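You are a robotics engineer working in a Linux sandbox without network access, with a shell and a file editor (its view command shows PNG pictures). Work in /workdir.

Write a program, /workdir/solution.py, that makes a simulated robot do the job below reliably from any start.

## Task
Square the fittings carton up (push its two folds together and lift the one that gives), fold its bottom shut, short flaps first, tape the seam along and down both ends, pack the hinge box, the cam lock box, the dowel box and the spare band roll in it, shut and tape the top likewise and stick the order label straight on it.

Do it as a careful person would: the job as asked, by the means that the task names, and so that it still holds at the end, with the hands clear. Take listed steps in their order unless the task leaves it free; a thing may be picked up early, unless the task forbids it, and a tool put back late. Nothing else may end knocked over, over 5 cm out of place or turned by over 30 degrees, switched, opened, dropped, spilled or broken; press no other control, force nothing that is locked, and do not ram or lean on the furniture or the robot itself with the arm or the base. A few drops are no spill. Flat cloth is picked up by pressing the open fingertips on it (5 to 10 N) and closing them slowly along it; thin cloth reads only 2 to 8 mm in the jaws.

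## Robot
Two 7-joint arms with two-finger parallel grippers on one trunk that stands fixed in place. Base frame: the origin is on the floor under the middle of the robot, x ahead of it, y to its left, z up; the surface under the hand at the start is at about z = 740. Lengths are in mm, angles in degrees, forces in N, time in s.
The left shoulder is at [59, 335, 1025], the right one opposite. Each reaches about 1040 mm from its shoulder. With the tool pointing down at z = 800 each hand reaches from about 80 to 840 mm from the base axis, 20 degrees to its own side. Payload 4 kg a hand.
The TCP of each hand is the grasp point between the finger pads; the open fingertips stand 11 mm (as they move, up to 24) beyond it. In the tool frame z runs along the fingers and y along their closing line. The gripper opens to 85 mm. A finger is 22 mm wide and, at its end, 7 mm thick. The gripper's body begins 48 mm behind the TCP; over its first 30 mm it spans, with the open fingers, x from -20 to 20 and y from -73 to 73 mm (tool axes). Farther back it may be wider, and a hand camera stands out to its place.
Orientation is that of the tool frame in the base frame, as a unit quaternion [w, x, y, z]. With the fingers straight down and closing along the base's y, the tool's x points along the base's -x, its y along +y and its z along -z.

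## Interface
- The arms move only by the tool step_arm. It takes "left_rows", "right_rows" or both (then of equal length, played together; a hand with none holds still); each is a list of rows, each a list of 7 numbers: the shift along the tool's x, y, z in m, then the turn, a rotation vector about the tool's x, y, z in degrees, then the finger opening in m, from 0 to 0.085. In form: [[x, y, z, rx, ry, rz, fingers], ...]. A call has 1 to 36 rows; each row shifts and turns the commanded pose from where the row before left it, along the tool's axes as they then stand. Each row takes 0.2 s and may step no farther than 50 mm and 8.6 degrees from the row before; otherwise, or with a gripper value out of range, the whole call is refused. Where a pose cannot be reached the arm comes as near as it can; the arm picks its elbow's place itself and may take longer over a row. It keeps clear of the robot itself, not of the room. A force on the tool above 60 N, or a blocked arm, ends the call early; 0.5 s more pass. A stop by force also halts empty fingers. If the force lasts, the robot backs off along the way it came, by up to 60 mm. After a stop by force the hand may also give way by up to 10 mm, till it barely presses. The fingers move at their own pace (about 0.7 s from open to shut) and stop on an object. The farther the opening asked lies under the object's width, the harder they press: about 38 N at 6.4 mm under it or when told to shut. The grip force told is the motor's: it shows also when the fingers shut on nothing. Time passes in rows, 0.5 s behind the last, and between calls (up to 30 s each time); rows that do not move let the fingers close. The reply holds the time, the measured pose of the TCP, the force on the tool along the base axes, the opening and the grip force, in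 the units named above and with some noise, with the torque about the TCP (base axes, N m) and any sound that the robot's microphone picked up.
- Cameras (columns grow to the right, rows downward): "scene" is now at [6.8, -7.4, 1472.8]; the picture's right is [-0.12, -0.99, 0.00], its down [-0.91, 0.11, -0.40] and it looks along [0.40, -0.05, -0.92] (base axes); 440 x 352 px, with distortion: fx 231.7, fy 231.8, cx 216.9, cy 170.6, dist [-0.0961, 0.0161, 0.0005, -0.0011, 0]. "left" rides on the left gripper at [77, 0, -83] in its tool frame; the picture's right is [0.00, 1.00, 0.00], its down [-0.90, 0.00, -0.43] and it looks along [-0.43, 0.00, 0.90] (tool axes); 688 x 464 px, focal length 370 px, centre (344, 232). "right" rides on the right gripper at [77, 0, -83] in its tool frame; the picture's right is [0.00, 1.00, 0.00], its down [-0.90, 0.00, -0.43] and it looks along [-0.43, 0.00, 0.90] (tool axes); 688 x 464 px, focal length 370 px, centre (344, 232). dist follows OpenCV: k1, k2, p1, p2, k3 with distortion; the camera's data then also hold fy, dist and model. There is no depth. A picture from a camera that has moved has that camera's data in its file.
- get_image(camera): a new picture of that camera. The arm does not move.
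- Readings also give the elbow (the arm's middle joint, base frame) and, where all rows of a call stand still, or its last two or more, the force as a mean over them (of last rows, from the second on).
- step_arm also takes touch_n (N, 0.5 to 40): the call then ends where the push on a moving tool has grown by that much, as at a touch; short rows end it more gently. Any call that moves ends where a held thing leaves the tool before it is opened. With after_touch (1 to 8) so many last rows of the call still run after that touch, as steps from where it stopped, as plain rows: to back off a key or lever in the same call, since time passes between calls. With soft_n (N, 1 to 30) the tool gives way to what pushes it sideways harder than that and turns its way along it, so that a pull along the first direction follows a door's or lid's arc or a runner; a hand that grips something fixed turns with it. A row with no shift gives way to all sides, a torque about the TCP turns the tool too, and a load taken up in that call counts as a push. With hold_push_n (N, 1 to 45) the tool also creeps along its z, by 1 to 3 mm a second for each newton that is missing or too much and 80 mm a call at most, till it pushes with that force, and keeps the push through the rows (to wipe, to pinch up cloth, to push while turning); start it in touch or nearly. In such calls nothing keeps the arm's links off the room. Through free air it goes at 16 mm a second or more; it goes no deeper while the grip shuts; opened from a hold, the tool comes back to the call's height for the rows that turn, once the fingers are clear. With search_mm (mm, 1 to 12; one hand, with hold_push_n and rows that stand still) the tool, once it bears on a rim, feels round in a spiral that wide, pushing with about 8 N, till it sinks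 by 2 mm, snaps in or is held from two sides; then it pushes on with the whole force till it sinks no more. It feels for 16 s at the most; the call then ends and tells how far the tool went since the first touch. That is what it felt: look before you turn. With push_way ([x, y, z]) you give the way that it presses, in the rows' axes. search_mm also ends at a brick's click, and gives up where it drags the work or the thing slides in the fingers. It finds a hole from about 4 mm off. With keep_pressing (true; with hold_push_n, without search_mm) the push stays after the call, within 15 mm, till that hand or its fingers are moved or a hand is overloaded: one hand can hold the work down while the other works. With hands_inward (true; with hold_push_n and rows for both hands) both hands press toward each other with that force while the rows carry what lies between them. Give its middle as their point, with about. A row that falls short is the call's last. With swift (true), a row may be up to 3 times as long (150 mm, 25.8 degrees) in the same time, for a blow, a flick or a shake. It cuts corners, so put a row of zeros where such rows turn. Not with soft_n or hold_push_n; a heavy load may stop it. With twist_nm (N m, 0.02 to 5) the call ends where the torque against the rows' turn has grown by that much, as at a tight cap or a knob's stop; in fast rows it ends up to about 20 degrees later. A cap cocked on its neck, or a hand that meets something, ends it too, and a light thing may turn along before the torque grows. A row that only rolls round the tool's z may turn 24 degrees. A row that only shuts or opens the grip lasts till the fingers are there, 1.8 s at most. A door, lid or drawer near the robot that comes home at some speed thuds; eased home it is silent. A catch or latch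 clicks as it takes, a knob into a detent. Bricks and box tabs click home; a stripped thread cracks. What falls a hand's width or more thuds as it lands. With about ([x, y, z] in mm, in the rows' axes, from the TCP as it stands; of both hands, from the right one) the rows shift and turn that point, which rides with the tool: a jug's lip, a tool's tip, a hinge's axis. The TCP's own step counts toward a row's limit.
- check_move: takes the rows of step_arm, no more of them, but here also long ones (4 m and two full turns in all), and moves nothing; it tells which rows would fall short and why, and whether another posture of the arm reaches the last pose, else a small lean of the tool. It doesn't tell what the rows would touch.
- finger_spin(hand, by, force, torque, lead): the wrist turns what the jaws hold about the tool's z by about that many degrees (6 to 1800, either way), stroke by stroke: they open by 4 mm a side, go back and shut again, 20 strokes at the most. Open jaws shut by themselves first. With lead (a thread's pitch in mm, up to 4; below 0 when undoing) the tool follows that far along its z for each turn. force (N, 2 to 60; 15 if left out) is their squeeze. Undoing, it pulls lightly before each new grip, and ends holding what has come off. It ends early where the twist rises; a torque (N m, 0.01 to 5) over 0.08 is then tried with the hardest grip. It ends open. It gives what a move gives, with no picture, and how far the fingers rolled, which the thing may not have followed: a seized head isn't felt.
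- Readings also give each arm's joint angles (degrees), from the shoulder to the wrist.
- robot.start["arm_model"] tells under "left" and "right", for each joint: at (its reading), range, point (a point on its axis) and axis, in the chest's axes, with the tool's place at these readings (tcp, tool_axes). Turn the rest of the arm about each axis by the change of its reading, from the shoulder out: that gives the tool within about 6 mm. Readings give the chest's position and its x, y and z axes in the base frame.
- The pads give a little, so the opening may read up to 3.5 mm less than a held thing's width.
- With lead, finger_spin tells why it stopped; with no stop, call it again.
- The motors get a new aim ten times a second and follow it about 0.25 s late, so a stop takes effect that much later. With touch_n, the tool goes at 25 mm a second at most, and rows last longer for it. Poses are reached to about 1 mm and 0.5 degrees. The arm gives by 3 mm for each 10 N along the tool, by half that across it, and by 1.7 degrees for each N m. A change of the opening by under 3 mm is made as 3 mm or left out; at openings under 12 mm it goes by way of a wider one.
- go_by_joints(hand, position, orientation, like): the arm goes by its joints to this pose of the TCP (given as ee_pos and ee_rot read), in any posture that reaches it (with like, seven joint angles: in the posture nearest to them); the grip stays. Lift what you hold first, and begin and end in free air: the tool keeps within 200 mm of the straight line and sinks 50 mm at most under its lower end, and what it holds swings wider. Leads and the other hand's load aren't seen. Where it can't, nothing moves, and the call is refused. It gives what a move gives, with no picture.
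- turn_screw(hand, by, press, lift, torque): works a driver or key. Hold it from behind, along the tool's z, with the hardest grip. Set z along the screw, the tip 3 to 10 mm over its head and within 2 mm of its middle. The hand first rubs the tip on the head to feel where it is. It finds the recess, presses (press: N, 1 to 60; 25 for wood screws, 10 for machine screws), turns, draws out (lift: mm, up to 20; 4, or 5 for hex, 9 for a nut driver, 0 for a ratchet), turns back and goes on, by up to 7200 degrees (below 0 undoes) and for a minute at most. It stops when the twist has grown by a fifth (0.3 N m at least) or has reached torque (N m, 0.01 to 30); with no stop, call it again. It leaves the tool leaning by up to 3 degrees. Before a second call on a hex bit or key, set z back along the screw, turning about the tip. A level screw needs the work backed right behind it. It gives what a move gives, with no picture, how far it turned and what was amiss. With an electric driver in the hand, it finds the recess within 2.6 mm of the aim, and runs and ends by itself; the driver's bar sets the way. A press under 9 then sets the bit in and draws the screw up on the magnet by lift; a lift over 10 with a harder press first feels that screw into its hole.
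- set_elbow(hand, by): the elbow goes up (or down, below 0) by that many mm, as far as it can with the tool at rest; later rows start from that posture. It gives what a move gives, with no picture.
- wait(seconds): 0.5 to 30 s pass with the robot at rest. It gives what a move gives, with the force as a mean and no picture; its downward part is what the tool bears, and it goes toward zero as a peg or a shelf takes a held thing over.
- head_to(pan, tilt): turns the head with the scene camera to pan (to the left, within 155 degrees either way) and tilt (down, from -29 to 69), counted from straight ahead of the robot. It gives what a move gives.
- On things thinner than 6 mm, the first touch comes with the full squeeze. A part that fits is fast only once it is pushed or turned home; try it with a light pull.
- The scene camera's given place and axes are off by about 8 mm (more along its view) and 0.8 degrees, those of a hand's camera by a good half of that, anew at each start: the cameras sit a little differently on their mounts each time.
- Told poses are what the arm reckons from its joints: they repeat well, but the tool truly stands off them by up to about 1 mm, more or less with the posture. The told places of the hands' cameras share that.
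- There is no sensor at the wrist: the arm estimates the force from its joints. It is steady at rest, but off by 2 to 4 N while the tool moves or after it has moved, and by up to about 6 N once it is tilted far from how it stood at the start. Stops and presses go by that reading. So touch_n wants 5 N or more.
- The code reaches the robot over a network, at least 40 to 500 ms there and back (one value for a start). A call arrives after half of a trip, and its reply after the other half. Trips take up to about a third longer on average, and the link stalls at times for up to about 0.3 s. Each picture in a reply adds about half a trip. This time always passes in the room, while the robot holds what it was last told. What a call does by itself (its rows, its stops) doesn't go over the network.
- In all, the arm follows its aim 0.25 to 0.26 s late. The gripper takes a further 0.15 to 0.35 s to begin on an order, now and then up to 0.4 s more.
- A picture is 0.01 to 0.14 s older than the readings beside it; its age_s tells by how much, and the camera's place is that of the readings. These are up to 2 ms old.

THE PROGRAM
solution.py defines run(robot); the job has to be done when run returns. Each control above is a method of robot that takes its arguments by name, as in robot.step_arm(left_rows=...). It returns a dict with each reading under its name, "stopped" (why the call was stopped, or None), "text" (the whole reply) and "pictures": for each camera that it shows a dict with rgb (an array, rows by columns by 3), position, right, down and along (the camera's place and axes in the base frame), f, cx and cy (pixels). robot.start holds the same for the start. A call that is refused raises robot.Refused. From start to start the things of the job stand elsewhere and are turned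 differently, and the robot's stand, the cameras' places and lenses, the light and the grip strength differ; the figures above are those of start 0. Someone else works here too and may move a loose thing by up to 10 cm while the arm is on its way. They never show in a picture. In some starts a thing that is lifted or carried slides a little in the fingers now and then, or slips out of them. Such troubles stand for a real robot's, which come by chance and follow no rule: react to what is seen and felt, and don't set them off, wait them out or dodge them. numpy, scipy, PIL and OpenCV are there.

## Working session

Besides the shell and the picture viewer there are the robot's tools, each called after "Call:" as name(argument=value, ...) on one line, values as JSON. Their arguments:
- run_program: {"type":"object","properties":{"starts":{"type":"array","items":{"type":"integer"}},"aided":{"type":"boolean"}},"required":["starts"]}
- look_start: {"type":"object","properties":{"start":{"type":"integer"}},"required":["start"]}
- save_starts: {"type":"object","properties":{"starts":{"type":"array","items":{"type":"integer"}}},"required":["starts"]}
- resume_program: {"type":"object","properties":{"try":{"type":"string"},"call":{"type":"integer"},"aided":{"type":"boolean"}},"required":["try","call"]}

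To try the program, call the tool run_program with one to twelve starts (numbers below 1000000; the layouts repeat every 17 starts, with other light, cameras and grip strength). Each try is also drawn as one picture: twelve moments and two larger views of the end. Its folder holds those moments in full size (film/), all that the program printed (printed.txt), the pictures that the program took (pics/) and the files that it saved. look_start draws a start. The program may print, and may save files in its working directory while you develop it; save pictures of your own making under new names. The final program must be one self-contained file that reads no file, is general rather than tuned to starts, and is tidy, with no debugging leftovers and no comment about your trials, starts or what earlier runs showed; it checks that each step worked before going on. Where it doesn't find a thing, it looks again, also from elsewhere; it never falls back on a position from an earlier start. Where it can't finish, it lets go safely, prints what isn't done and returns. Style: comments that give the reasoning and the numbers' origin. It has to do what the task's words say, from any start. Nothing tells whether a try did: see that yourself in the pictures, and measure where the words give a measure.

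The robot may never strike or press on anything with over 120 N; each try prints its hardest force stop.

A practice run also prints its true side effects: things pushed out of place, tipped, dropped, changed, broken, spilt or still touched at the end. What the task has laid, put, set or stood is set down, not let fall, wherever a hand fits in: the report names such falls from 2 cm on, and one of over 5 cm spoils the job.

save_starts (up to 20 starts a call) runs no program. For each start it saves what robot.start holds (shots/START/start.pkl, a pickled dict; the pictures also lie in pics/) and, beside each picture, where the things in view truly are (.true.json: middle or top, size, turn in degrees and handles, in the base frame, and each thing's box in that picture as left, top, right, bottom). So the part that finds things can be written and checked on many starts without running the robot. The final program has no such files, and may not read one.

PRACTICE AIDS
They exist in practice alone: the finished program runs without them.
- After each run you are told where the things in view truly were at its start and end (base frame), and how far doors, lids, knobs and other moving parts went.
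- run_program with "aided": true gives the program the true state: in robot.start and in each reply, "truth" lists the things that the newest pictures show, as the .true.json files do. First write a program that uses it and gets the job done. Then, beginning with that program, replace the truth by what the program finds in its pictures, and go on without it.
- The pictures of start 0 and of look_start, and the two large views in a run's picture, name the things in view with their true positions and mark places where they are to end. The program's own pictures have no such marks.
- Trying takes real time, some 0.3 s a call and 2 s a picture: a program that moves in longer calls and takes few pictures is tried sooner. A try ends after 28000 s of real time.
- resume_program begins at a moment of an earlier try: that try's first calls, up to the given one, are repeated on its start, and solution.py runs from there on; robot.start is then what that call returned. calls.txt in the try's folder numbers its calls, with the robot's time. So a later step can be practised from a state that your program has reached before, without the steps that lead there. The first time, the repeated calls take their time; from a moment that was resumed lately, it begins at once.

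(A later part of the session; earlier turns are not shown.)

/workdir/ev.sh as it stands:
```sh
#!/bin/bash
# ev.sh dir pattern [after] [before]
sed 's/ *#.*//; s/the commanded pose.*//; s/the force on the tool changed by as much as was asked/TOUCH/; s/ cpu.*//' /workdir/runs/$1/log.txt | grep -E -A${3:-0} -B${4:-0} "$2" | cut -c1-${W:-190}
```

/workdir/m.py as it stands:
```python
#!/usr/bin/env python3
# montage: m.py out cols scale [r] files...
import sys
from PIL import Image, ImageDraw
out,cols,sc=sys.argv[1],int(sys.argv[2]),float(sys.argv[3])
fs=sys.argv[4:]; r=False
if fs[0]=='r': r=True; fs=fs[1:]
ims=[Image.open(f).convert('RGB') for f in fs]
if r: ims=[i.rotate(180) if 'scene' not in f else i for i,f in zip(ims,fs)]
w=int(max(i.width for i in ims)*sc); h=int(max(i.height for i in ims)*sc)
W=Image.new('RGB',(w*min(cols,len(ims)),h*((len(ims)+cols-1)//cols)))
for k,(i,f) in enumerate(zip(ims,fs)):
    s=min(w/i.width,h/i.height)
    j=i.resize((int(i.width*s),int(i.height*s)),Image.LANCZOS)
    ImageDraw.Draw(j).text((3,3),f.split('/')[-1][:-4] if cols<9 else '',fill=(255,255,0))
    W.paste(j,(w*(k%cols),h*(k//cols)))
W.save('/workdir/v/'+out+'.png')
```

```bash
cd /workdir; W=230 ./ev.sh 062_start81 "tape gun slipped" 3 22; echo; W=200 ./ev.sh 062_start82 "not as expected" 1 3 | head -40
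```

```text
408 fold_long_flaps:1347  l[591 273 907] e[0 0 -1] F[-0 -1 0] g0/20 | 644,212,790 y-20 t90 W 90 . 89 B 89 . 90 90 T 90 90 0 90
409 fold_long_flaps:1348  l[566 202 865] e[2 2 7] F[1 4 11] g0/14 | 644,212,790 y-20 t90 W 90 . 89 B 89 . 90 90 T 90 90 90 90
410 fold_long_flaps:1350  | 644,212,790 y-20 t90 W 90 . 89 B 89 . 90 90 T 90 90 90 90
411 fold_long_flaps:1351  l[579 239 928] e[1 1 -0] F[0 -1 -1] g0/20 r[519 84 924] e[-1 -0 -1] F[1 1 2] g0/19 | 644,212,790 y-20 t90 W 90 . 89 B 89 . 90 90 T 87 87 52 52
412 fold_long_flaps:1352  l[603 304 978] e[1 1 -1] F[1 -1 -1] g0/19 r[495 18 975] e[-1 -0 -0] F[-0 3 4] g0/18 | 644,212,790 y-20 t90 W 90 . 89 B 89 . 90 90 T 87 87 52 52
== 9 tape the top call 412
413 hold_shut:1417  l[543 170 978] e[0 1 0] F[-2 -0 0] g56/0 r[558 -14 1055] e[0 0 -1] F[-0 2 2] g85/0 | 644,212,790 y-20 t90 W 90 . 89 B 89 . 90 90 T 87 87 52 52
  see carton 0.7 l+r+s sh [66 65 13 18 9] [618 141 790] y-20.0 form 9 [1 81 73 54 53] moved [1 0] 1 
417 hold_shut:1418  l[544 168 918] e[-0 -0 -0] F[0 -0 1] g56/0 | 644,212,790 y-20 t90 W 90 90 89 B . 89 90 90 T 87 87 52 52
418 hold_shut:1419  l[545 167 859] e[1 -1 11] F[-3 1 22] g59/7 | 644,212,790 y-20 t90 W 90 90 89 B . 89 90 90 T 90 90 90 90
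419 take_gun:1428  r[568 -261 1018] e[-1 0 1] F[0 2 2] g50/0 | 644,212,790 y-20 t90 W 90 90 89 B . 89 90 90 T 90 90 90 90
  see tape g 0.9 r sh [94] [569 -262 740] y-7.3   moved [0 -0] 0 err [-0 1] -0.3
421 take_gun:1428  r[568 -262 847] e[-0 -0 -0] F[-1 -0 3] g50/0 | 644,212,790 y-20 t90 W 90 90 89 B . 89 90 90 T 90 90 90 90
  see tape g 0.9 r sh [93] [569 -262 740] y-7.3   moved [-0 -0] 0 err [-0 1] -0.3
423 take_gun:1429  r[569 -262 777] e[-0 -1 -0] F[-1 1 4] g50/0 | 644,212,790 y-20 t90 W 90 90 89 B . 89 90 90 T 90 90 90 90
424 take_gun:1430  r[568 -262 777] e[-0 -0 0] F[-1 1 4] g22/24 | 644,212,790 y-20 t90 W 90 90 89 B . 89 90 90 T 90 90 90 90
  fit slide [-0 -0 0] -0.0 [0.4 0.  0.4 1.2] 99.2 126
  -> gun_slide [0.4 0.  0.4]
  true gun: dx -0.3 z at centre -0.1 turn 0.0
  lift right 0 0
427 lift_gun:1442  r[569 -263 807] e[-0 -1 -0] F[0 1 -2] g22/24 | 644,212,790 y-20 t90 W 90 90 89 B . 89 90 90 T 90 90 90 90
428 lift_gun:1443 SLIPPED stopped in row 7 (right hand): the held thing left the tool; 
!! Trying to tape the top: the tape gun slipped out of the fingers.
429 let_go:2297  r[569 -262 989] e[0 -0 -1] F[-0 1 2] g12/0 | 644,212,790 y-20 t90 W 90 90 89 B . 89 90 90 T 89 89 87 88
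430 let_go:2302  r[569 -261 1094] e[-0 0 -0] F[0 2 2] g12/0 | 644,212,790 y-20 t90 W 90 90 89 B . 89 90 90 T 89 89 87 88
431 let_go:2302  l[538 169 924] e[0 0 0] F[-2 -0 -1] g54/0 | 644,212,790 y-20 t90 W 90 90 89 B . 89 90 90 T 87 87 52 52 STOP stopped in row 4 (left hand): the held thing left the tool; 

== 9 tape the top call 431
432 hold_shut:1417  l[555 149 978] e[0 1 0] F[0 1 1] g57/0 r[572 -35 1056] e[-0 0 0] F[0 2 -2] g85/0 | 657,192,790 y-20 t90 W 91 . 88 B 89 . 90 90 T 88 88 52 52
  see carton 0.0 l+r+s sh [49 49 14 7 15] [629 121 790] y-20.0 form 9  moved [0 0] 0 
!! Trying to tape the top: the carton is not as expected.
436 let_go:2302  r[568 -43 1094] e[-0 -0 -0] F[-2 -0 -1] g85/0 | 657,192,790 y-20 t90 W 91 91 88 B . 89 90 . T 88 88 52 52
--
== 9 tape the top call 444
445 hold_shut:1417  l[554 144 979] e[-0 -0 1] F[-0 1 2] g56/0 r[571 -39 1055] e[-2 0 -0] F[-3 1 -2] g85/0 | 657,192,790 y-20 t90 W 91 91 88 B . . . . T 88 88 52 52
  see carton 0.0 l+r+s sh [50 49 20 11 6] [629 118 790] y-19.9 form 9 [-0 81 80 52 54] moved [0 0] 0 
!! Trying to tape the top: the carton is not as expected.
449 let_go:2302  r[568 -46 1095] e[0 -0 1] F[-2 0 -2] g85/0 | 657,192,790 y-20 t90 W 91 91 88 B . 89 90 90 T 88 88 52 52
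--
== 9 tape the top call 456
457 hold_shut:1417  l[556 144 978] e[1 -0 0] F[-0 2 1] g56/0 r[574 -39 1057] e[2 0 1] F[-0 1 -0] g85/0 | 657,192,790 y-20 t90 W 91 91 88 B . . . . T 88 88 52 52
  see carton 0.0 l+r+s sh [49 50 14 20 7] [629 118 790] y-19.9 form 9 [-0 80 81 52 54] moved [0 0] 0 
!! Trying to tape the top: the carton is not as expected.
461 let_go:2302  r[571 -46 1094] e[-0 -0 -0] F[-3 1 -4] g85/0 | 657,192,790 y-20 t90 W 91 91 88 B . 89 90 90 T 88 88 52 52
```

```bash
cd /workdir && sed -n 330,640p src/skills.py
```

```text
    def hover(box):
        box = box.facing(0)
        return {RIGHT: [shifted(on_edge(box, 0, 70), -80 * box.w), on_edge(box, 0), on_edge(box, 60)],
                LEFT: [body.arm[LEFT].within_reach(shifted(holding(box, 135), 40 * box.w)), holding(box)]}

    box = approach(body, eyes, CARTON, hover, *HANDS, SCENE).facing(0)
    body.move(left=holding(box, 100))
    body.feel(left=holding(box, 35))
    body.move(left=holding(box), mm=8)
    body.move(right=on_edge(box, 0, 20))
    body.move(right=[on_edge(box, a) for a in (0, 5, 10, 15, 20, 27, 35, 45)]
              + [on_face(box, RIGHT, a, 50, r) for a, r in ((60, 60), (75, 52), (90, 45), (101, 45))], mm=5, rest=2)
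    expect(norm(body.lag(RIGHT)) < 13, 'the right long flap jams')
    body.move(left=holding(box, 105))
    body.move(left=[shifted(on_face(box, LEFT, 0, 30, 50, 25), 60 * Z), on_face(box, LEFT, 0, 30, 50, 15)])
    body.move(left=[on_face(box, LEFT, a, 30, 50) for a in (0, 15, 30, 45, 60, 75, 90, 99)], mm=8, rest=2)
    expect(norm(body.lag(LEFT)) < 13, 'the left long flap jams')
    body.wait(CREASE_TIME)
    body.shift(mm=10, **{h: 70 * Z + SIDE[h] * 40 * box.w for h in HANDS})
    body.shift(**{h: 50 * Z + SIDE[h] * 70 * box.w for h in HANDS})


# ---------------------------------------------------------------- taping

ROLLER = vec(180, 32, 8)    # in the tool's axes, with the gun gripped just behind its roll
DOWN = -47      # of the roller under the top: half way down the ends
FAR_LEAN = 6    # of the gun on the far end; the push then points at the grip
LEAN = 80       # on the near end; the blade cuts at 39


def gun_pose(box, u, height, lean):
    """The pose that has the roller u along the seam and height over the top, with the gun nose down
    and its handle leaning toward the near end."""
    R = frame(box.w, leaning(box.u, lean))
    return box.at(u, 0, HALF_HEIGHT + height) - R @ ROLLER, R


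# The roller's way in short: (u, height, lean).
TAPE_WAY = ((160, 40, 0), (145, DOWN, 0), (118, 8, 0), (40, 8, 0), (-40, 8, 25), (-105, 8, 55), (-117, -9, LEAN),
            (-117, DOWN, LEAN), (-145, DOWN, 30), (-150, 60, 20))


def beside_pose(box):
    """The left fingertips on the left flap, leaning away from the gun's path."""
    return by_tip(box.at(0, 53, HALF_HEIGHT - 2), frame(leaning(-box.w, 45), -box.w), 60)


class Grasp:
    """How a hand holds the gun: that many quarter turns round the handle from the roll's side,
    pitched toward the nose, and set back from the roll."""

    def __init__(self, quarter=0, pitch=0, back=0):
        self.quarter, self.pitch, self.back = quarter, pitch, back
        self.axes = turned(X, 90 * quarter) @ turned(Y, pitch) @ frame(-Z, X)
        self.point = -back * X - 7.5 * self.axes[:, 2]      # the fingertips then just pass the handle

    def pose(self, gun, height=HANDLE_AXIS, pitch=0, roll=0):
        """The hand's pose for the gun at this place and in this stance."""
        R = turned(Z, gun.yaw) @ turned(Y, pitch) @ turned(X, roll)
        return gun.at(z=height) + R @ self.point, R @ self.axes

    def carrying_height(self):
        """Over the open flaps; held far back, the gun may hang its nose."""
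        return 300 + 2 * self.back

    def laying(self, gun, height=0):
        """Held by the side, it is let go 40 degrees short of flat, where the hand is still clear of the table."""
        return shifted(self.pose(gun, *FallenGun.on_table(0, (0, -40, 0, 40)[self.quarter]).values), height * Z)


USUAL = Grasp()


def hold_shut(body, eyes):
    """The left fingertips, one on each long flap, hold the near end down."""
    def pose(box, height=0):
        box = box.facing(0)
        return by_tip(box.at(-75, 0, HALF_HEIGHT - 9 + height), frame(leaning(box.u, 12), -box.u), 56)

    def hover(box):
        eye = box.at(z=330) - 260 * box.facing(0).w
        return {LEFT: [body.arm[LEFT].within_reach(pose(box, 130)), pose(box)],
                RIGHT: body.arm[RIGHT].within_reach(eye_pose(eye, box.middle, -box.facing(0).w))}

    box = approach(body, eyes, CARTON, hover, *HANDS, SCENE)
    body.move(left=pose(box, 70))
    body.move(left=pose(box), mm=8, rest=2)
    expect(4 < body.lag(LEFT)[2] < 14, 'the long flaps do not lie shut')
    return box.facing(0)


def take_gun(body, eyes):
    def hover(gun):
        return {RIGHT: [body.arm[RIGHT].within_reach((*USUAL.laying(gun, 240), 50)), USUAL.laying(gun)]}

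    gun = approach(body, eyes, GUN, hover, RIGHT, close=lambda gun: {RIGHT: USUAL.laying(gun, 70)})
    body.feel(right=USUAL.laying(gun))
    body.grip(RIGHT, 0)
    expect(19 < body.opening(RIGHT) < 25, 'the handle of the tape gun is not in the fingers')
    eyes.level = np.zeros(3)
    if (slide := gun_slide(eyes)) is not None:
        eyes.level = slide      # it has not slid yet, so this much is the camera's error
    lift_gun(body, eyes, RIGHT, USUAL)


def lift_gun(body, eyes, hand, grasp):
    body.hold(hand, GUN)
    body.grasp, pose = grasp, body.aim[hand]
    del eyes.place[GUN]
    body.move(mm=10, rest=0, **{hand: shifted(pose, 30 * Z)})
    body.move(mm=30, rest=0, **{hand: [shifted(pose, 80 * Z), body.arm[hand].within_reach(shifted(pose, grasp.carrying_height() * Z))]})


def gun_slide(eyes):
    """How the gun lies in the right hand now, by its roll: its weight turns it a little between the pads.

    None if the roll is nowhere near where it should be."""
    slide = eyes.slide(RIGHT, GUN_MODEL.colour, [(ROLL - HANDLE_AXIS * Z - USUAL.point) @ USUAL.axes], (6, .1, 8, 2), RIGHT)
    return None if slide is None else slide - eyes.level


def lay_gun(body, eyes, hand, spot):
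    """Where it can't be seen how the gun hangs, the hand feels its way down. Returns whether it surely lies at spot."""
    arm, grasp = body.arm[hand], body.grasp
    body.fly(**{hand: [arm.within_reach(grasp.laying(spot, grasp.carrying_height())), grasp.laying(spot)]})
    seen = gun_slide(eyes) if grasp is USUAL else None
    slide = np.zeros(3) if seen is None else seen
    if seen is not None:
        body.move(mm=25, rest=0, **{hand: despite(slide, grasp.laying(spot, 70))})
    # A gun that comes down on its nose stops the hand, or pries the jaws open.
    askew = body.move(mm=5, touch=14, **{hand: despite(slide, grasp.laying(spot, 20))}) or body.opening(hand) > 48
    if not askew:
        body.move(mm=5, rest=2, **{hand: despite(slide, grasp.laying(spot))})
    del body.carrying[hand]
    body.grip(hand, 85 if askew else 50)
    off = shifted(body.aim[hand], -60 * body.aim[hand][1][:, 2])
    body.move(**{hand: [off, arm.within_reach(shifted(off, 180 * Z))]})
    return not askew and (seen is not None or grasp is not USUAL)


def tape_seam(body, eyes, box):
    """Up the far end, along the seam and down the near end, where a tilt brings the blade down.

    The tape takes from about 5 N on, and 1 N m pries a weak grip open: the gun leans so that the lever stays short.
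    For the same reason the roller is lifted round the corners. Returns whether it all sounded right."""
    def way(*points):
        poses = [despite(slide, gun_pose(box, *point)) for point in points]
        return [shifted(pose, -pose[1] @ bent) for pose in poses]

    def roll(normal, wanted, *points):
        """Rolls through the points, and takes what the hand then is held off too little or too much, in mm,
        for the gun having given in the jaws. Returns that."""
        body.move(right=way(*points), mm=4, deg=2.5, rest=2)
        expect(body.opening(RIGHT) < 27, 'the tape gun has caught on something')
        miss = np.clip(wanted - (body.lag(RIGHT) - free) @ normal, -3, 3)
        bent[:] += miss * normal @ body.aim[RIGHT][1]
        return miss

    def tape_end(side, u, lean, heights):
        """Presses on an end and rolls over it, again and harder until the tape is heard to unwind, once in 20 mm."""
        normal, (first, *others) = side * box.u, [(side * u, height, lean) for height in heights]
        for harder in range(3):
            body.heard = ''
            for _ in range(4):
                if roll(normal, 4 + harder, first) < 1:
                    break
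            body.move(right=way(*others), mm=4, rest=2)
            if body.heard.count('rip') - body.heard.count('snap') >= 3:
                return True
        return False

    def seen_slide():
        seen = gun_slide(eyes)
        expect(seen is not None and abs(seen[0]) < 15 and abs(seen[2]) < 13, 'the tape gun has slid in the fingers')
        return seen

    slide, bent = np.zeros(3), np.zeros(3)
    body.fly(right=way(*TAPE_WAY))
    slide = seen_slide()
    body.feel(right=way((150, 40, 0), (145, -30, 0)))
    slide = seen_slide()
    body.move(right=way((145, -30, 0)), mm=5, rest=2)
    free = body.lag(RIGHT)
    ends = tape_end(1, 117, FAR_LEAN, (-30, DOWN, -5))
    roll(Z, 5, (119, 8, 0), (117, 16, 0), (105, 15, 0), (98, 8, 0))
    roll(Z, 5, (40, 8, 0))
    # The tape now holds the flaps: the left hand makes way and pins the carton from the side.
    aside = beside_pose(box)
    body.shift(left=50 * Z)
    body.shift(left=100 * box.w)
    body.fly(left=shifted(aside, 45 * Z + 15 * box.w))
    body.move(left=shifted(aside, 20 * Z))
    body.move(left=aside, mm=6)
    roll(Z, 5, (0, 8, 10), (-40, 8, 27))
    body.move(right=way((-80, 8, 44), (-106, 7, 52)), mm=4, deg=2.5, rest=1)
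    bent[:] = 0
    body.move(right=way((-112, 18, 60), (-128, 13, 70), (-133, 0, 78), (-131, -11, LEAN)), mm=8, deg=4, rest=0)
    ends &= tape_end(-1, 121, LEAN, (-11, -28, DOWN))
    body.move(right=way((-123, DOWN, 55)), mm=8, deg=4, rest=0)
    for u, lean in ((-123, 40), (-124, 35), (-124, 30), (-122, 26)):
        body.heard = ''
        body.move(right=way((u, DOWN, lean)), mm=4, deg=2, rest=2)
        if cut := body.heard.rstrip().endswith('snap'):
            break
    body.move(right=way((-145, DOWN, 30)), mm=6)
    body.move(right=way((-150, 60, 20)))
    body.shift(left=40 * Z, mm=15)
    body.move(left=body.arm[LEFT].within_reach(shifted(aside, 110 * Z + 50 * box.w)))
    return ends and cut


def bare_seam(body, eyes):
    """The shares of the seam and of the near end's tape that show bare card, which is paler than tape."""
    def hover(box):
        box = box.facing(0)
        return {LEFT: body.arm[LEFT].within_reach(eye_pose(box.at(-210, 20, 270), box.at(-90, 0, 40), box.w))}

    box = approach(body, eyes, CARTON, hover, LEFT, SCENE).facing(0)
    view = eyes.view(LEFT)

    def depth(points):
        r, g, b = np.moveaxis(view.read(view.rgb, view.project(box.put(np.array(points)))), -1, 0)
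        return np.median((r - b) / (r + g + b + .05), axis=-1)

    card = np.median(depth([[(u, w, HALF_HEIGHT) for w in (-60, -45, 45, 60)] for u in range(-100, 101, 10)]))
    top = depth([[(u, w, HALF_HEIGHT) for w in (-12, -8, 8, 12)] for u in range(-105, 106, 5)])
    end = depth([[(-HALF_LENGTH, w, HALF_HEIGHT - down) for w in (-12, -6, 6, 12)] for down in range(6, 39, 4)])
    return np.mean(top < 1.35 * card), np.mean(end < 1.35 * card)


# ---------------------------------------------------------------- a gun that has fallen

SET_BACK = 30       # of the grip on it: clear of the plate, and with room for the other hand


def find_fallen_gun(body, eyes):
    """Two views from over it and apart tell how it lies."""
    eyes.place.pop(GUN, None)
    for k, views in enumerate(vantages(body, eyes)):
        point = eyes.reddest(views)
        if point is not None:
            hand = LEFT if point[1] > 30 else RIGHT
            park(body, eyes, *set(HANDS) - {hand})
            for side in (-1, 1):
                eye = point + 110 * side * heading(90 + 35 * k) + (-40, 0, 370)
                views += views_from(body, eyes, **{hand: eye_pose(eye, point - 30 * X, X)})
            if eyes.see_fallen_gun(views[-3:], point):
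                return
    raise Trouble('the tape gun is not in sight')


def table_gap(pose):
    return (pose[0] + hand_parts(pose[2]).reshape(-1, 3) @ pose[1].T)[:, 2].min() - TABLE


def pick_gun_up(body, eyes):
    """Takes the handle by whichever two faces and with whichever hand will do best. Returns whether it holds it."""
    gun, (height, pitch, roll) = eyes.place[GUN], eyes.model[GUN].values
    obstacles = np.vstack([eyes.others(GUN)[::2], dots(eyes.leaflet_solid())])
    own = np.vstack([dots(gun.put(s)) for s in FallenGun.turn([ROLL, PLATE, NOSE], height, pitch, roll)])
    options = []
    # The jaws right a handle that they meet askew.
    for quarter, lean, askew in product(range(4), range(-40, 41, 10), range(-30, 31, 15)):
        grasp = Grasp(quarter, lean, SET_BACK)
        grip = (*grasp.pose(gun, height, pitch, roll + askew), 46 + 10 * (quarter % 2))
        if grip[1][2, 2] < -cos(50) and (quarter != 2 or abs(lean) <= 20):
            back = shifted(grip, -50 * grip[1][:, 2])
            gap = min(table_gap(grip), hand_gap(grip, own), *[hand_gap(p, obstacles) for p in (grip, back, shifted(back, 70 * Z))])
            cost = abs(askew) / 3 + abs(lean) / 5 + (0, 10, 20, 10)[quarter] + 30 * (1 + grip[1][2, 2])
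            for hand in HANDS:
                ease = min(4 * gap, body.arm[hand].room(grip, back))
                options.append((3 * min(ease, 16) - cost - 10 * (hand == LEFT), ease, hand, grasp, grip, back))
    _, ease, hand, grasp, grip, back = max(options, key=lambda option: option[0])
    if ease < -8:
        return False
    park(body, eyes, *set(HANDS) - {hand})
    above = body.arm[hand].within_reach(shifted(back, 200 * Z))
    body.fly(**{hand: [above, back, grip]})
    if not body.move(mm=5, touch=12, **{hand: [body.arm[hand].within_reach(shifted(back, 70 * Z)), back, grip]}):
        body.grip(hand, 0)
        # The handle is 21 by 27 thick, and 41 together with the plate.
        if any(abs(body.opening(hand) - width) < 4 for width in ((22,), (28, 41))[grasp.quarter % 2]):
            lift_gun(body, eyes, hand, grasp)
            return True
        body.grip(hand, grip[2])
    body.move(mm=20, **{hand: [shifted(back, max(0, body.aim[hand][0][2] - back[0][2]) * Z), above]})
    return False


def drag_gun(body, eyes):
    """Shut fingertips press on its roll and drag it off what is in the way."""
    roll, gun = eyes.solids(GUN)[0], np.vstack(eyes.solids(GUN))[::3]
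    top, obstacles = vec(*roll.mean(0)[:2], roll[:, 2].max()), np.vstack([eyes.others(GUN)[::2], dots(eyes.leaflet_solid())])

    def freedom(by):
        gaps = [eyes.off_others(gun + f * by, GUN) for f in (.3, .6, 1)]
        return sum(min(gap, 60, 5 * gap) for gap in gaps) + 3 * min(eyes.room(top + by) - 110, 0) - norm(by) / 10

    def poses(way, lean):
        R = frame(leaning(heading(way), lean), heading(way))
        return [by_tip(top + shift, R) for shift in (140 * Z, 20 * Z, -15 * Z, by - 15 * Z, by + 140 * Z)]

    def merit(option):
        way = poses(*option[1:])
        return min(body.arm[option[0]].room(*way), 20) + 3 * min(10, *[hand_gap(p, obstacles) for p in way]) - option[2] / 10

    by = max((far * heading(way) for far in (60, 110, 160) for way in range(0, 360, 20)), key=freedom)
    hand, *option = max(product(HANDS, range(-90, 91, 30), (15, 30, 45)), key=merit)
    high, near, down, end, _ = poses(*option)
    park(body, eyes, *set(HANDS) - {hand})
```

```bash
cd /workdir && ls runs/062_start82/o43* runs/062_start81/o43* ; ./m.py a 1 0.9 runs/062_start82/o435_car_NO.jpg runs/062_start81/o43[5-9]_car.jpg; grep -h "see carton" runs/06[12]_start*/log.txt runs/059_start*/log.txt | awk '{print $3, $4}' | sort | uniq -c | sort -k3,3 -k2,2n | awk '{printf "%s:%s x%s  ", $3,$2,$1}'
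```

```text
runs/062_start81/o439_car.jpg
runs/062_start82/o435_car_NO.jpg
l+r+s:0.0 x9  l+r+s:0.5 x6  l+r+s:0.6 x116  l+r+s:0.7 x320  l+r+s:0.8 x159  l+r+s:0.9 x52  l+r+s:1.0 x13  l+s:0.6 x3  l+s:0.7 x8  l+s:0.8 x44  l+s:0.9 x12  r+s:0.0 x1  r+s:0.5 x1  r+s:0.6 x20  r+s:0.7 x20  r+s:0.8 x110  r+s:0.9 x53  s:0.6 x12  s:0.7 x70  s:0.8 x113  s:0.9 x99  s:1.0 x73  
```

View /workdir/v/a.png

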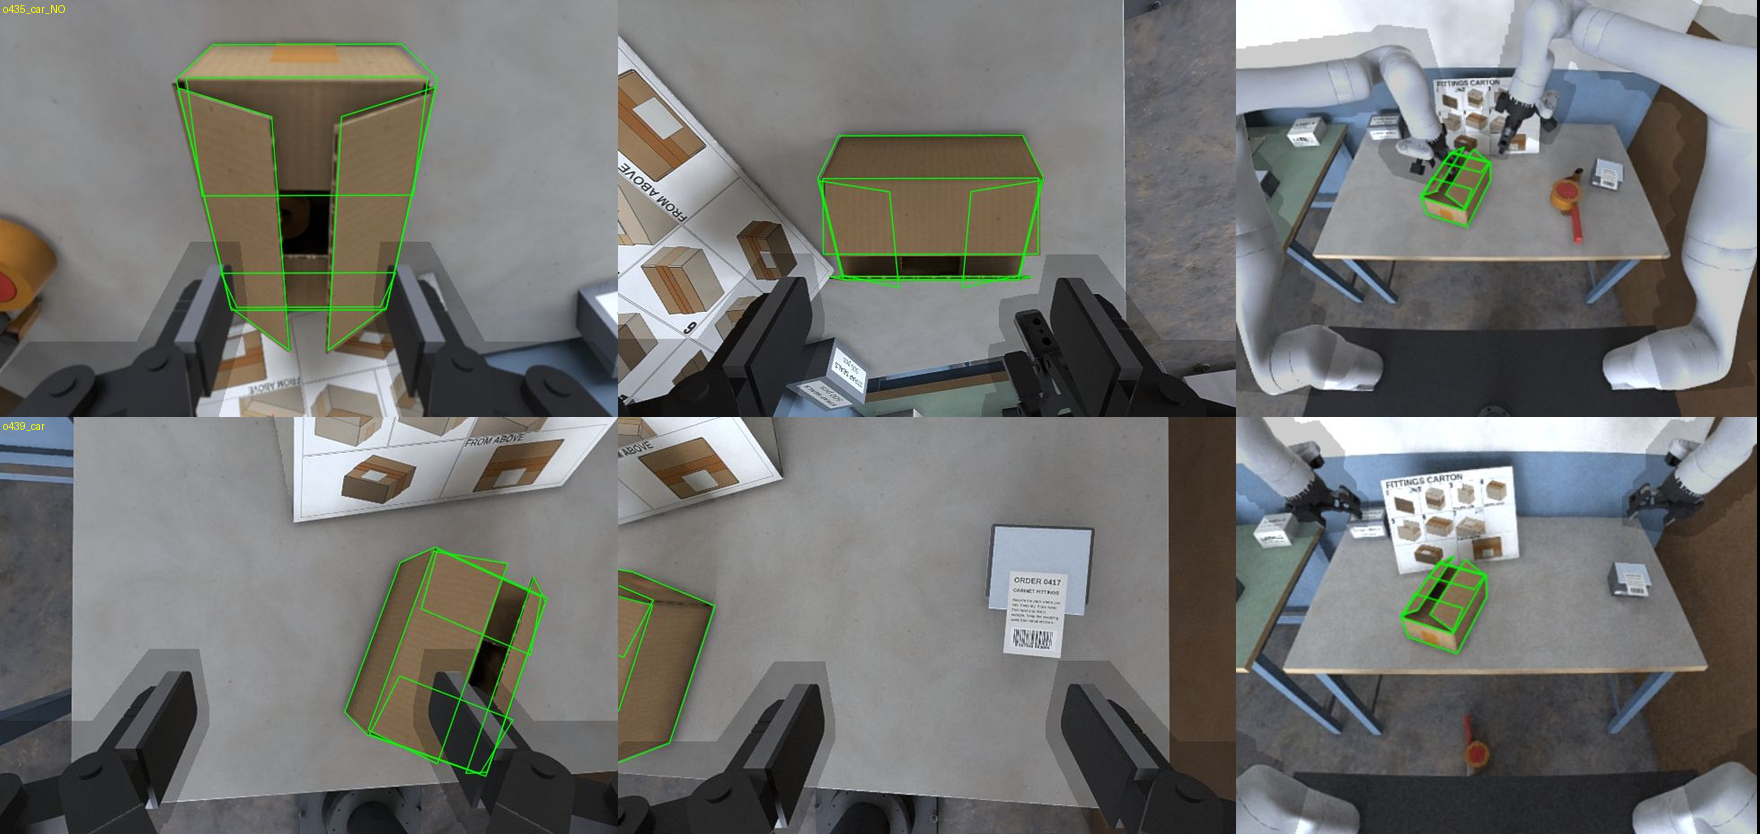

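```bash
cd /workdir && for f in runs/05[4-9]_start*/log.txt runs/06*_start*/log.txt; do grep -B1 -A1 "^!!.*tape gun slipped" $f | tr '\n' ' ' | sed -E 's/stopped in//; s/\(right hand\): the held thing left the tool;//g; s/!! Trying to//g; s/: the tape gun slipped out of the fingers.//g; s/ e\[[^#]*#[^]]*\]//g' | awk -v f=${f:5:11} 'NF{print f, substr($0,1,190)}'; done; ls -d runs/05[4-9]_start* runs/06*_start* | wc -l; tail -1 runs/062_start82/log.txt; tail -qn1 runs/062_start7*/log.txt | cut -c1-260
```

```text
054_start2/ 157 take_gun:1335 SLIPPED  row 10  the commanded pose is now the measured one  tape the bottom 158 let_go:2057  r[609 -170 1077] 
055_start10 347 hand_gun_over:1627 SLIPPED  row 34 (left hand): the held thing left the tool; the commanded pose is now the measured one  tape the bottom 348 let_go:2211  l[549 -17 1141] 
055_start9/ 349 lift_gun:1413 SLIPPED  row 5  the commanded pose is now the measured one  tape the bottom 350 let_go:2216  l[488 413 1113] 
056_start2/ 449 lift_gun:1425 SLIPPED  row 3  the commanded pose is now the measured one  tape the top 450 let_go:2233  l[540 182 1090] 
058_start18 557 lay_gun:1449 SLIPPED  row 9  the commanded pose is now the measured one  tape the top 558 let_go:2274  l[625 301 970] 
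058_start33 482 lift_gun:1430 SLIPPED None  tape the top 483 let_go:2274  l[477 168 1084] 
059_start41 442 lift_gun:1436 SLIPPED  row 10  the commanded pose is now the measured one  tape the top 443 let_go:2284  r[585 -263 1065] 
059_start48 226 lay_gun:1450 SLIPPED  row 18  the commanded pose is now the measured one  tape the bottom 227 let_go:2284  r[534 -286 1078] 
061_start56 478 lay_gun:1461 SLIPPED  row 10  the commanded pose is now the measured one  tape the top 479 let_go:2300  l[552 319 1085] 
061_start68 233 lay_gun:1457 SLIPPED  row 17  the commanded pose is now the measured one  tape the bottom 234 let_go:2295  r[463 -326 1078] 
061_start76 219 lift_gun:1443 SLIPPED  row 5  the commanded pose is now the measured one  tape the bottom 220 let_go:2300  l[515 197 1091] 
062_start81 428 lift_gun:1443 SLIPPED  row 7  the commanded pose is now the measured one  tape the top 429 let_go:2297  r[569 -262 989] 
062_start84 531 lay_gun:1463 SLIPPED  row 6  the commanded pose is now the measured one  tape the top 532 let_go:2302  l[588 295 1085] 
72
table 386 -592 608 [(np.float64(870.18), np.float64(-203.0)), (np.float64(844.38), np.float64(227.0))] {'scene': [0.5, 2.6, -1.0, -0.5, 0.1, 0.1], 'left': [1.2, -1.9, 0.3, 0.1, 0.1, 0.1], 'right': [-0.1, -1.2, 2.5, 0.2, -0.3, -0.0]}
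table 434 -592 608 [(np.float64(811.3), np.float64(-267.0)), (np.float64(854.3000000000001), np.float64(163.0))] {'scene': [2.5, 3.7, -2.0, -0.5, 0.4, -0.1], 'left': [3.7, 4.7, 0.5, -0.1, 0.2, -0.0], 'right': [0.5, 3.4, 0.2, 0.0, -0.3, -0.2]}
table 434 -500 700 [(np.float64(899.1), np.float64(-11.0)), (np.float64(856.1000000000001), np.float64(419.0))] {'scene': [0.1, -0.0, 0.0, -0.1, -0.0, 0.2], 'left': [0.5, 1.0, -6.6, -0.4, 0.2, 0.0], 'right': [2.7, 4.3, -2.2, 0.4, -0.1, 0.2]}
table 386 -596 604 [(np.float64(800.9), np.float64(-255.0)), (np.float64(809.5), np.float64(175.0))] {'scene': [0.5, 4.1, -1.8, -0.7, 0.1, 0.2], 'left': [0.5, -1.3, -5.4, -0.2, -0.1, -0.0], 'right': [1.9, -3.8, -0.5, 0.1, 0.4, 0.3]}
table 434 -544 656 [(np.float64(866.5), np.float64(-35.0)), (np.float64(909.5000000000001), np.float64(395.0))] {'scene': [3.0, -2.7, -0.5, 0.4, 0.5, 0.1], 'left': [2.5, -2.3, -0.1, -0.0, 0.4, -0.0], 'right': [2.6, 1.8, 5.5, 0.1, -0.1, 0.1]}
```

```bash
cd /workdir && cat t9.py; sed -n 640,960p src/skills.py
```

```text
from vt import *
import ut
def rect(f, g, z, flip=False):
    p=load(f); us=np.arange(-130,215,.4); ws=np.arange(95,-65,-.4)
    U,W=np.meshgrid(us,ws); P=g.put(np.stack([U,W*(-1 if flip else 1),np.full_like(U,z)],-1))
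    uv=ut.proj(p,P).astype(np.float32); im=cv2.remap(p['rgb'],uv[...,0],uv[...,1],cv2.INTER_CUBIC); o=im.copy()
    for u in range(-120,215,20): cv2.line(o,(int((u+130)/.4),0),(int((u+130)/.4),999),(0,255,255),1); cv2.putText(im,str(u),(int((u+130)/.4),10),0,.35,(255,255,0))
    for w in range(-60,95,20): cv2.line(o,(0,int((95-w)/.4)),(999,int((95-w)/.4)),(0,255,255),1); cv2.putText(im,str(w),(0,int((95-w)/.4)),0,.35,(255,255,0))
    return cv2.addWeighted(im,.85,o,.15,0)
def setup(run, n):
    b=Body(Still(n)); e=Eyes(b)
    t=open(f'runs/{run}/log.txt').read().strip().split('\n')[-1]
    m=re.match(r'table (\S+) (\S+) (\S+) (\[.*\]) (\{.*)',t); e.front,e.right,e.left=map(int,m.groups()[:3]); e.leaflet=eval(m[4]); 
    for k,v in eval(m[5]).items(): e.error[k][:]=v
    return b,e
def views(b,e,run,*ks):
    fs=[glob.glob(f'runs/{run}/pics/{k:03d}_*.png')[0] for k in ks]; out=[]
    for f in fs:
        if 'scene' not in f: put(b,f)
        out.append(mk(e,f))
    return out
if __name__=='__main__':
    b,e=setup('050_start6',6); vs=views(b,e,'050_start6',311,312,313); e.stances[GUN]=[UPSIDE_DOWN]; e.model[GUN]=UPSIDE_DOWN
    print(e.see(GUN,vs), e.place[GUN].middle, e.place[GUN].yaw); g=e.place[GUN]; g=Place(*g.at(30),g.yaw)
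    a=rect('runs/050_start6/pics/312_right.png',g,58,True)
    b,e=setup('054_start2',2); vs=views(b,e,'054_start2',18); print(vs[0].file, e.see(GUN,vs)); c=rect(vs[0].file,e.place[GUN],55)
    from PIL import Image; Image.fromarray(np.vstack([a,c])).save('v/a.png')
    park(body, eyes, *set(HANDS) - {hand})
    body.fly(**{hand: [body.arm[hand].within_reach(shifted(high, 100 * Z)), down, end]})
    body.feel(**{hand: [high, near]})
    if body.move(mm=5, touch=7, **{hand: shifted(down, (TABLE + 55 - top[2]) * Z)}):
        body.shift(mm=4, rest=0, **{hand: -6 * Z})
        body.shift(mm=6, **{hand: by})
    body.shift(**{hand: 60 * Z})
    body.move(**{hand: body.arm[hand].within_reach(shifted(body.aim[hand], 200 * Z))})


def free_gun_spot(body, eyes, hand):
    """A place right of the carton where this hand can lay the gun down and the right one can take it."""
    others = np.vstack([eyes.others()[::2], dots(eyes.leaflet_solid())])

    def reach(gun):
        return min(body.arm[hand].room(body.grasp.laying(gun, 110)), body.arm[RIGHT].room(USUAL.laying(gun, 70)), 15)

    def merit(gun):
        outline = gun.put(np.vstack([ROLL[:24:2], np.linspace((-115, 0, 0), (190, -30, 0), 12)]))
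        gap = min(cdist(outline[:, :2], others[:, :2]).min() - 10, eyes.room(outline[:12]).min() - 30,
                  *[hand_gap((*body.grasp.laying(gun, up), 50), others) for up in (0, 80)])
        return 2 * min(gap, 25) + min(gap, 60) / 3 + reach(gun) - abs(gun.yaw) / 10 - abs(gun.middle[0] - eyes.front - 150) / 10

    spots = [Place(*spot, TABLE, yaw) for spot in eyes.spots(35, 20) for yaw in (-60, -30, 0, 30)
             if spot[1] < eyes.place[CARTON].middle[1] - 100]
    return max(sorted(spots, key=lambda gun: min(reach(gun), 0), reverse=True)[:400], key=merit)


def hand_gun_over(body, eyes, giver):
    """A hand that holds the gun by the plate's side lets it hang nose down, right of the carton, for the other hand."""
    taker, grasp = (set(HANDS) - {giver}).pop(), Grasp(0, -body.grasp.pitch)
    hanging = Place(550, eyes.place[CARTON].middle[1] - 220, TABLE, 90 * SIDE[taker]), 370, 90, 0
    taken = (*grasp.pose(*hanging), 50)
    body.fly(**{giver: body.grasp.pose(*hanging)})
    body.fly(**{taker: [shifted(taken, -110 * taken[1][:, 2]), taken]})
    body.feel(**{taker: taken})
    body.grip(taker, 0)
    expect(19 < body.opening(taker) < 25, f'the {taker} hand has missed the handle')
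    body.hold(taker, body.carrying.pop(giver))
    body.grasp = grasp
    body.grip(giver, 50)
    body.shift(mm=15, **{giver: 110 * taken[1][:, 2]})
    park(body, eyes, giver)
    return taker


# ---------------------------------------------------------------- the goods

# Where each goes: along the carton, and in the first or second row.
SLOTS = dict(zip(GOODS, ((-47, 0), (55, 0), (-50, 1), (50, 1))))


def good_size(eyes, name):
    return np.ptp(eyes.model[name].solids(*eyes.model[name].values)[0], axis=0)


def grip_height(size):
    """At its top: the fingertips then reach 19 mm down its sides, past the widest part of the roll, and not to the table."""
    return np.clip(size[2], 23, 36)


def pick_poses(body, eyes, name, obstacles):
    """The grip on a good that keeps off the obstacles and that the left arm reaches best, tilted no more than it must.

    Returns its gap to the obstacles, the grip, and a pose over it."""
    good, size = eyes.place[name], good_size(eyes, name)
    arm, point = body.arm[LEFT], good.but(z=eyes.solids(name)[0][:, 2].min() + grip_height(size)).middle
    away = unit((point - arm.shoulder) * vec(1, 1, 0))
    options = []
    for way in (good.u, -good.u) if size[0] > size[1] + 1 else [heading(a) for a in range(-120, 121, 30)]:
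        tilted = [frame(leaning(away, tilt), way) for tilt in range(0, 31, 3)]
        R = next((R for R in tilted if arm.room((point + 55 * Z, R)) > 3), tilted[-1])
        above = arm.within_reach((point + 200 * Z, R, 85))
        strain = body.route(LEFT, above)[0] + 100 * abs(R[2, 1])       # the fingers should close level
        for spare in (26, 14):
            opening = min(85, size[1] + spare)
            gap = min(hand_gap((point + up * Z, R, opening), obstacles) for up in (0, 30, 60, 100))
            options.append((strain - 5 * min(gap, 8) - spare / 2, gap, (point, R, opening), above))
    return min(options, key=lambda option: option[0])[1:]


def take_good(body, eyes, name):
    def hover(_):
        _, grip, above = pick_poses(body, eyes, name, eyes.others(name))
        return {LEFT: [above, grip]}

    def close(_):
        return {LEFT: shifted(pick_poses(body, eyes, name, eyes.others(name))[1], 55 * Z)}

    approach(body, eyes, name, hover, LEFT, close=close)
    grip = shifted(body.aim[LEFT], -55 * Z)
    body.feel(left=grip)
    expect(body.lag(LEFT)[2] < 5, f'the fingers came down on the {name}')
    # 4 mm under its width is firm and does not dent a box; the roll is up to 3 mm out of round.
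    length, width, _ = good_size(eyes, name)
    body.grip(LEFT, width - (7 if length == width else 4))
    body.wait(.5)
    if body.now['left_grip_force'] < 5:
        body.grip(LEFT, grip[2])
        raise Trouble(f'the {name} is not in the fingers')
    body.hold(LEFT, name)
    body.move(left=[shifted(grip[:2], 55 * Z), body.arm[LEFT].within_reach(shifted(grip[:2], carrying_height(eyes) * Z))], mm=25)


def carrying_height(eyes):
    """Just over the other goods, or over the open flaps."""
    return 85 if eyes.model[CARTON] is FLAT else 220


def footprint(size):
    """Points under a good, and under the fingers that take it."""
    grid = np.mgrid[-1:1:9j, -1:1:5j, :1].reshape(3, -1).T
    return grid * size / 2, np.vstack([grid[::2] * (12, 9, 0) + side * (size[1] / 2 + 13) * Y for side in (-1, 1)])


def set_aside(body, eyes, zone):
    """Sets the good that the left hand holds down outside the zone, where it and its neighbours can be taken again.

    Spots are filled from the front, since there may be only a strip for all four."""
    name, arm = body.carrying[LEFT], body.arm[LEFT]
    eyes.model[name] = eyes.stances[name][0] if len(eyes.model[name].values) else eyes.model[name]
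    under, fingers = footprint(good_size(eyes, name))
    things = eyes.others(name)[::2]
    grips = [eyes.place[other].put(footprint(good_size(eyes, other))[1]) for other in GOODS if other in eyes.place and other != name]
    to_things, to_grips = (KDTree(points[:, :2]) for points in (things, np.vstack([things, *grips])))

    def merit(spot):
        own = spot.put(under)
        gap = min(to_grips.query(own[:, :2])[0].min() - 5, to_things.query(spot.put(fingers)[:, :2])[0].min())
        edge, reach = eyes.room(own).min(), arm.room((spot.at(z=100), frame(-Z, X)))
        return (30 * min(gap, 9) + min(gap, 20) + 3 * min(clearance(zone, own), 15) + 3 * min(edge, 0) + min(edge, 45) / 2
                + min(reach + 90, 0) * 3 + min(reach, 10) / 3 - spot.middle[0] / 15 - abs(spot.yaw) / 20)

    spots = [Place(*spot, TABLE, yaw) for spot in eyes.spots(12, 25) for yaw in (0, 90)
             if spot[1] > eyes.place[CARTON].middle[1] + 150]
    spots.sort(key=merit)
    for _ in range(3):
        spot = spots[-1]
        eyes.note(name, spot)
        _, (point, R, opening), above = pick_poses(body, eyes, name, things)
        body.fly(left=[arm.within_reach((point + carrying_height(eyes) * Z, R)), (point, R)])
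        body.move(left=arm.within_reach((point + 80 * Z, R)))
        if not body.move(left=(point + 12 * Z, R), mm=5, touch=12) and body.lag(LEFT)[2] < 6:
            break
        body.move(left=arm.within_reach((point + 85 * Z, R)))
        spots = [other for other in spots if norm(other.middle - spot.middle) > 70]
    body.move(left=(point, R), mm=5, rest=2)
    del body.carrying[LEFT]
    body.grip(LEFT, opening)
    body.move(left=[(point + 55 * Z, R), above[:2]])


def pack_pose(box, u, w, lean, height):
    """The hand fits between the flaps only with its fingers closing across the carton and its camera toward
    the middle. It is then 136 wide in 150, so it has to lean by a degree for each mm that it goes aside."""
    return box.at(u, w, FLOOR + height - box.middle[2]), frame(leaning(box.w, lean), -np.sign(u) * box.u)


def watch_pose(body, box):
    """The right hand's camera looks into the carton from the right."""
    return body.arm[RIGHT].within_reach(eye_pose(box.middle + (-60, -270, 300), box.middle, -Y))


def put_good(body, eyes):
    """Sets the good down in its slot. The hand can't get near a long wall,
    so the first row is then pushed up to it with shut fingers."""
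    name = body.carrying[LEFT]
    size, (u, row) = good_size(eyes, name), SLOTS[name]
    w, lean = (-19, -15) if row else (13, 10)
    low = grip_height(size) * cos(lean) + size[1] / 2 * abs(sin(lean))

    def hover(box):
        box = box.facing(-90)
        return {LEFT: [body.arm[LEFT].within_reach(pack_pose(box, u, 0, 0, 240)), pack_pose(box, u, 13, 10, 35),
                       pack_pose(box, u, -24, -17, 35)]}

    def pose(w, lean, height):
        return pack_pose(box, u, w, lean, height)

    box = approach(body, eyes, CARTON, hover, RIGHT, SCENE).facing(-90)
    body.move(left=pose(0, 0, 225))
    try:
        body.feel(left=pose(0, 0, max(98, low + 60)))
        # A good that has slipped in may lie in the slot: this one then goes on top of it.
        blocked = body.move(left=pose(w, lean, low + 38), mm=5, deg=3, touch=12)
        for height in (26, 14, 4, 0):
            if not blocked:
                body.move(left=pose(w, lean, low + height), mm=5, rest=2)
                blocked = height > 4 and body.lag(LEFT)[2] > 8
        del body.carrying[LEFT], eyes.place[name]
        body.grip(LEFT, size[1] + 6)
        body.move(left=pose(w, lean, 72 + 30 * blocked), mm=8)
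        if not row and not blocked:
            body.move(left=[(*pose(0, 0, 72), 0), pose(-25, -17, 68)], mm=8, deg=5)
            if not body.move(left=pose(-25, -17, 35), mm=5, touch=12):
                body.move(left=[pose(HALF_WIDTH - 3 - size[1] - 13, 8, 35), pose(0, 0, 40)], mm=5, deg=4)
    finally:
        if body.pose(LEFT)[0][2] < FLOOR + 90:
            body.move(left=pose(0, 0, 90), mm=15, rest=0)
        body.move(left=pose(0, 0, 230), mm=20)


# ---------------------------------------------------------------- the label

def label_pose(label, way, tilt, opening=0, back=0):
    """Fingertips over and under the label's near left corner, pointing off its length by way."""
    ahead = heading(label.yaw + way)
    R = frame(leaning(ahead, 90 - tilt), np.cross(ahead, Z))
    return by_tip(label.at(-28, 15) - back * R[:, 2], R, opening)


def take_label(body, eyes):
    """The right arm is too near to lay its hand level there, so the left one reaches across.

    Returns the way that the fingers point on the label."""
    obstacles = eyes.others(LABEL)

    def best_grip(label):
        def merit(grip):
            poses = [label_pose(label, *grip, 26, back) for back in (0, 45)]
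            gap = min(min(hand_gap(pose, obstacles) for pose in poses), 6)
            return min(body.arm[LEFT].room(*poses), 25) + 3 * gap - abs(grip[0] + 70) / 5 - grip[1] / 2
        return max(((way, tilt) for way in range(-90, -45, 4) for tilt in (8, 12, 16, 20, 24, 28)), key=merit)

    def hover(label):
        grip = best_grip(label)
        before = label_pose(label, *grip, 26, 45)
        return {LEFT: [body.arm[LEFT].within_reach(shifted(before, 130 * Z)), before, label_pose(label, *grip)],
                RIGHT: body.arm[RIGHT].within_reach(eye_pose(label.middle + (20, -30, 400), label.middle, X))}

    def close(label):
        return {LEFT: shifted(label_pose(label, *best_grip(label), 26, 45), 35 * Z)}

    # The left wrist may have to turn over, for which there is room only short of the right hand.
    poses = hover(eyes.place[LABEL])
    body.fly(left=[body.arm[LEFT].within_reach(shifted(poses[LEFT][0], 200 * Y + 60 * Z)), *poses[LEFT]], right=poses[RIGHT])
    label = approach(body, eyes, LABEL, hover, RIGHT, close=close)
    way, tilt = best_grip(label)
    body.feel(left=[label_pose(label, way, tilt, 26, 45), label_pose(label, way, tilt, 26)])
    expect(norm(body.lag(LEFT)) < 8, 'the left hand does not reach the label')
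    body.grip(LEFT, 0)
    body.hold(LEFT, LABEL)
    body.shift(left=-20 * label.u + 25 * Z, mm=3)
    body.shift(left=-40 * label.u + 120 * Z, mm=20)
    return way


def label_place(box):
    """As the leaflet shows it: in the middle of one long flap, along the seam."""
    box = box.facing(0)
    return Place(*box.at(0, 40, HALF_HEIGHT), box.yaw)


def label_spot(body, box, way):
    """The carton's place, yawed as little as lets the left hand lie level beside it."""
    def merit(goal):
        pose = label_pose(label_place(goal), way, 10)
        return min(body.arm[LEFT].room(pose, shifted(pose, 110 * Z - 100 * pose[1][:, 2])), 25) - abs(goal.yaw - box.yaw) / 2
    return max([box] + [box.but(yaw=yaw) for yaw in (-25, -35, -45, -55)], key=merit)


def dab_poses(body, label, points):
    """Shut right fingertips at points (u, w, gap) over the label, leaning away from the shoulder as far as the reach needs."""
    arm = body.arm[RIGHT]
    away = unit((label.middle - arm.shoulder) * vec(1, 1, 0) + 300 * label.w)
    lean = next((a for a in range(20, 45, 4) if arm.room(by_tip(label.at(32, 20, 20), frame(leaning(away, a), label.u))) > 25), 45)
    return [by_tip(label.at(u, w, gap + 6 * sin(lean - 20)), frame(leaning(away, lean), label.u)) for u, w, gap in points]


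def stick_label(body, eyes, way):
    """The right hand sticks the free side down, and the left one slides out."""
    def held(box, height):
        return shifted(label_pose(label_place(box), way, 10), height * Z)

    def hover(box):
        box = box.facing(0)
        return {LEFT: [held(box, 110), held(box, 9)],
                RIGHT: body.arm[RIGHT].within_reach(eye_pose(box.at(30, -110, 360), box.at(0, 30, 50), box.u))}

    box = approach(body, eyes, CARTON, hover, RIGHT, SCENE)
    place = label_place(box)
    body.move(left=held(box, 45), mm=15, rest=3)
    p, R, _ = label_pose(place, way, 0)
    slide = eyes.slide(LEFT, LABEL_MODEL.colour, [(s - p) @ R for s in LABEL_MODEL.at(place)], (6, 4, 6, .1), RIGHT)
    if slide is None:
        raise Slipped(f'the {body.carrying.pop(LEFT)} is not in the fingers')
    low = despite(slide, held(box, 9))
    body.move(left=[shifted(low, 30 * Z), low], mm=4, rest=2)
    high, near, down = dab_poses(body, place, [(15, -15, gap) for gap in (110, 20, -5)])
    body.fly(right=[body.arm[RIGHT].within_reach(high), down])
    body.move(right=near, mm=20)
    body.move(right=down, mm=5, rest=2)
    del body.carrying[LEFT]
    body.move(left=(*shifted(low, 7 * Z)[:2], 16), rest=3)
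    body.shift(left=-45 * low[1][:, 2], mm=3)
    body.shift(left=-60 * low[1][:, 2] + 120 * Z)
    body.move(right=[near, body.arm[RIGHT].within_reach(high)], mm=15)


def find_label(body, eyes):
    """The label's place on the carton; None if it is not there."""
    def hover(box):
        return {RIGHT: body.arm[RIGHT].within_reach(eye_pose(box.at(z=380), box.middle, X))}

    place = label_place(approach(body, eyes, CARTON, hover, RIGHT, SCENE))
    view = eyes.view(RIGHT)
    found, _, share, _ = fit(LABEL_MODEL, place, [view], [view.hidden], reaches=(25, 14, 8, 4, 3))
    return found if share > SEEN else None


def press_label(body, label):
    """Dabs it on all over, with some 10 N."""
    spots = [(u, w) for w in (-20, 0, 20) for u in (32, 11, -11, -32)]
    high, *dabs = dab_poses(body, label, [(0, 0, 110)] + [(u, w, gap) for u, w in spots for gap in (14, -5, -5, 14)])
    high = body.arm[RIGHT].within_reach(high)
    body.fly(right=[high, *dabs[1::16]])
    body.move(right=dabs[0], mm=20, rest=0)
    body.move(right=dabs, mm=10)
    body.move(right=high)
```

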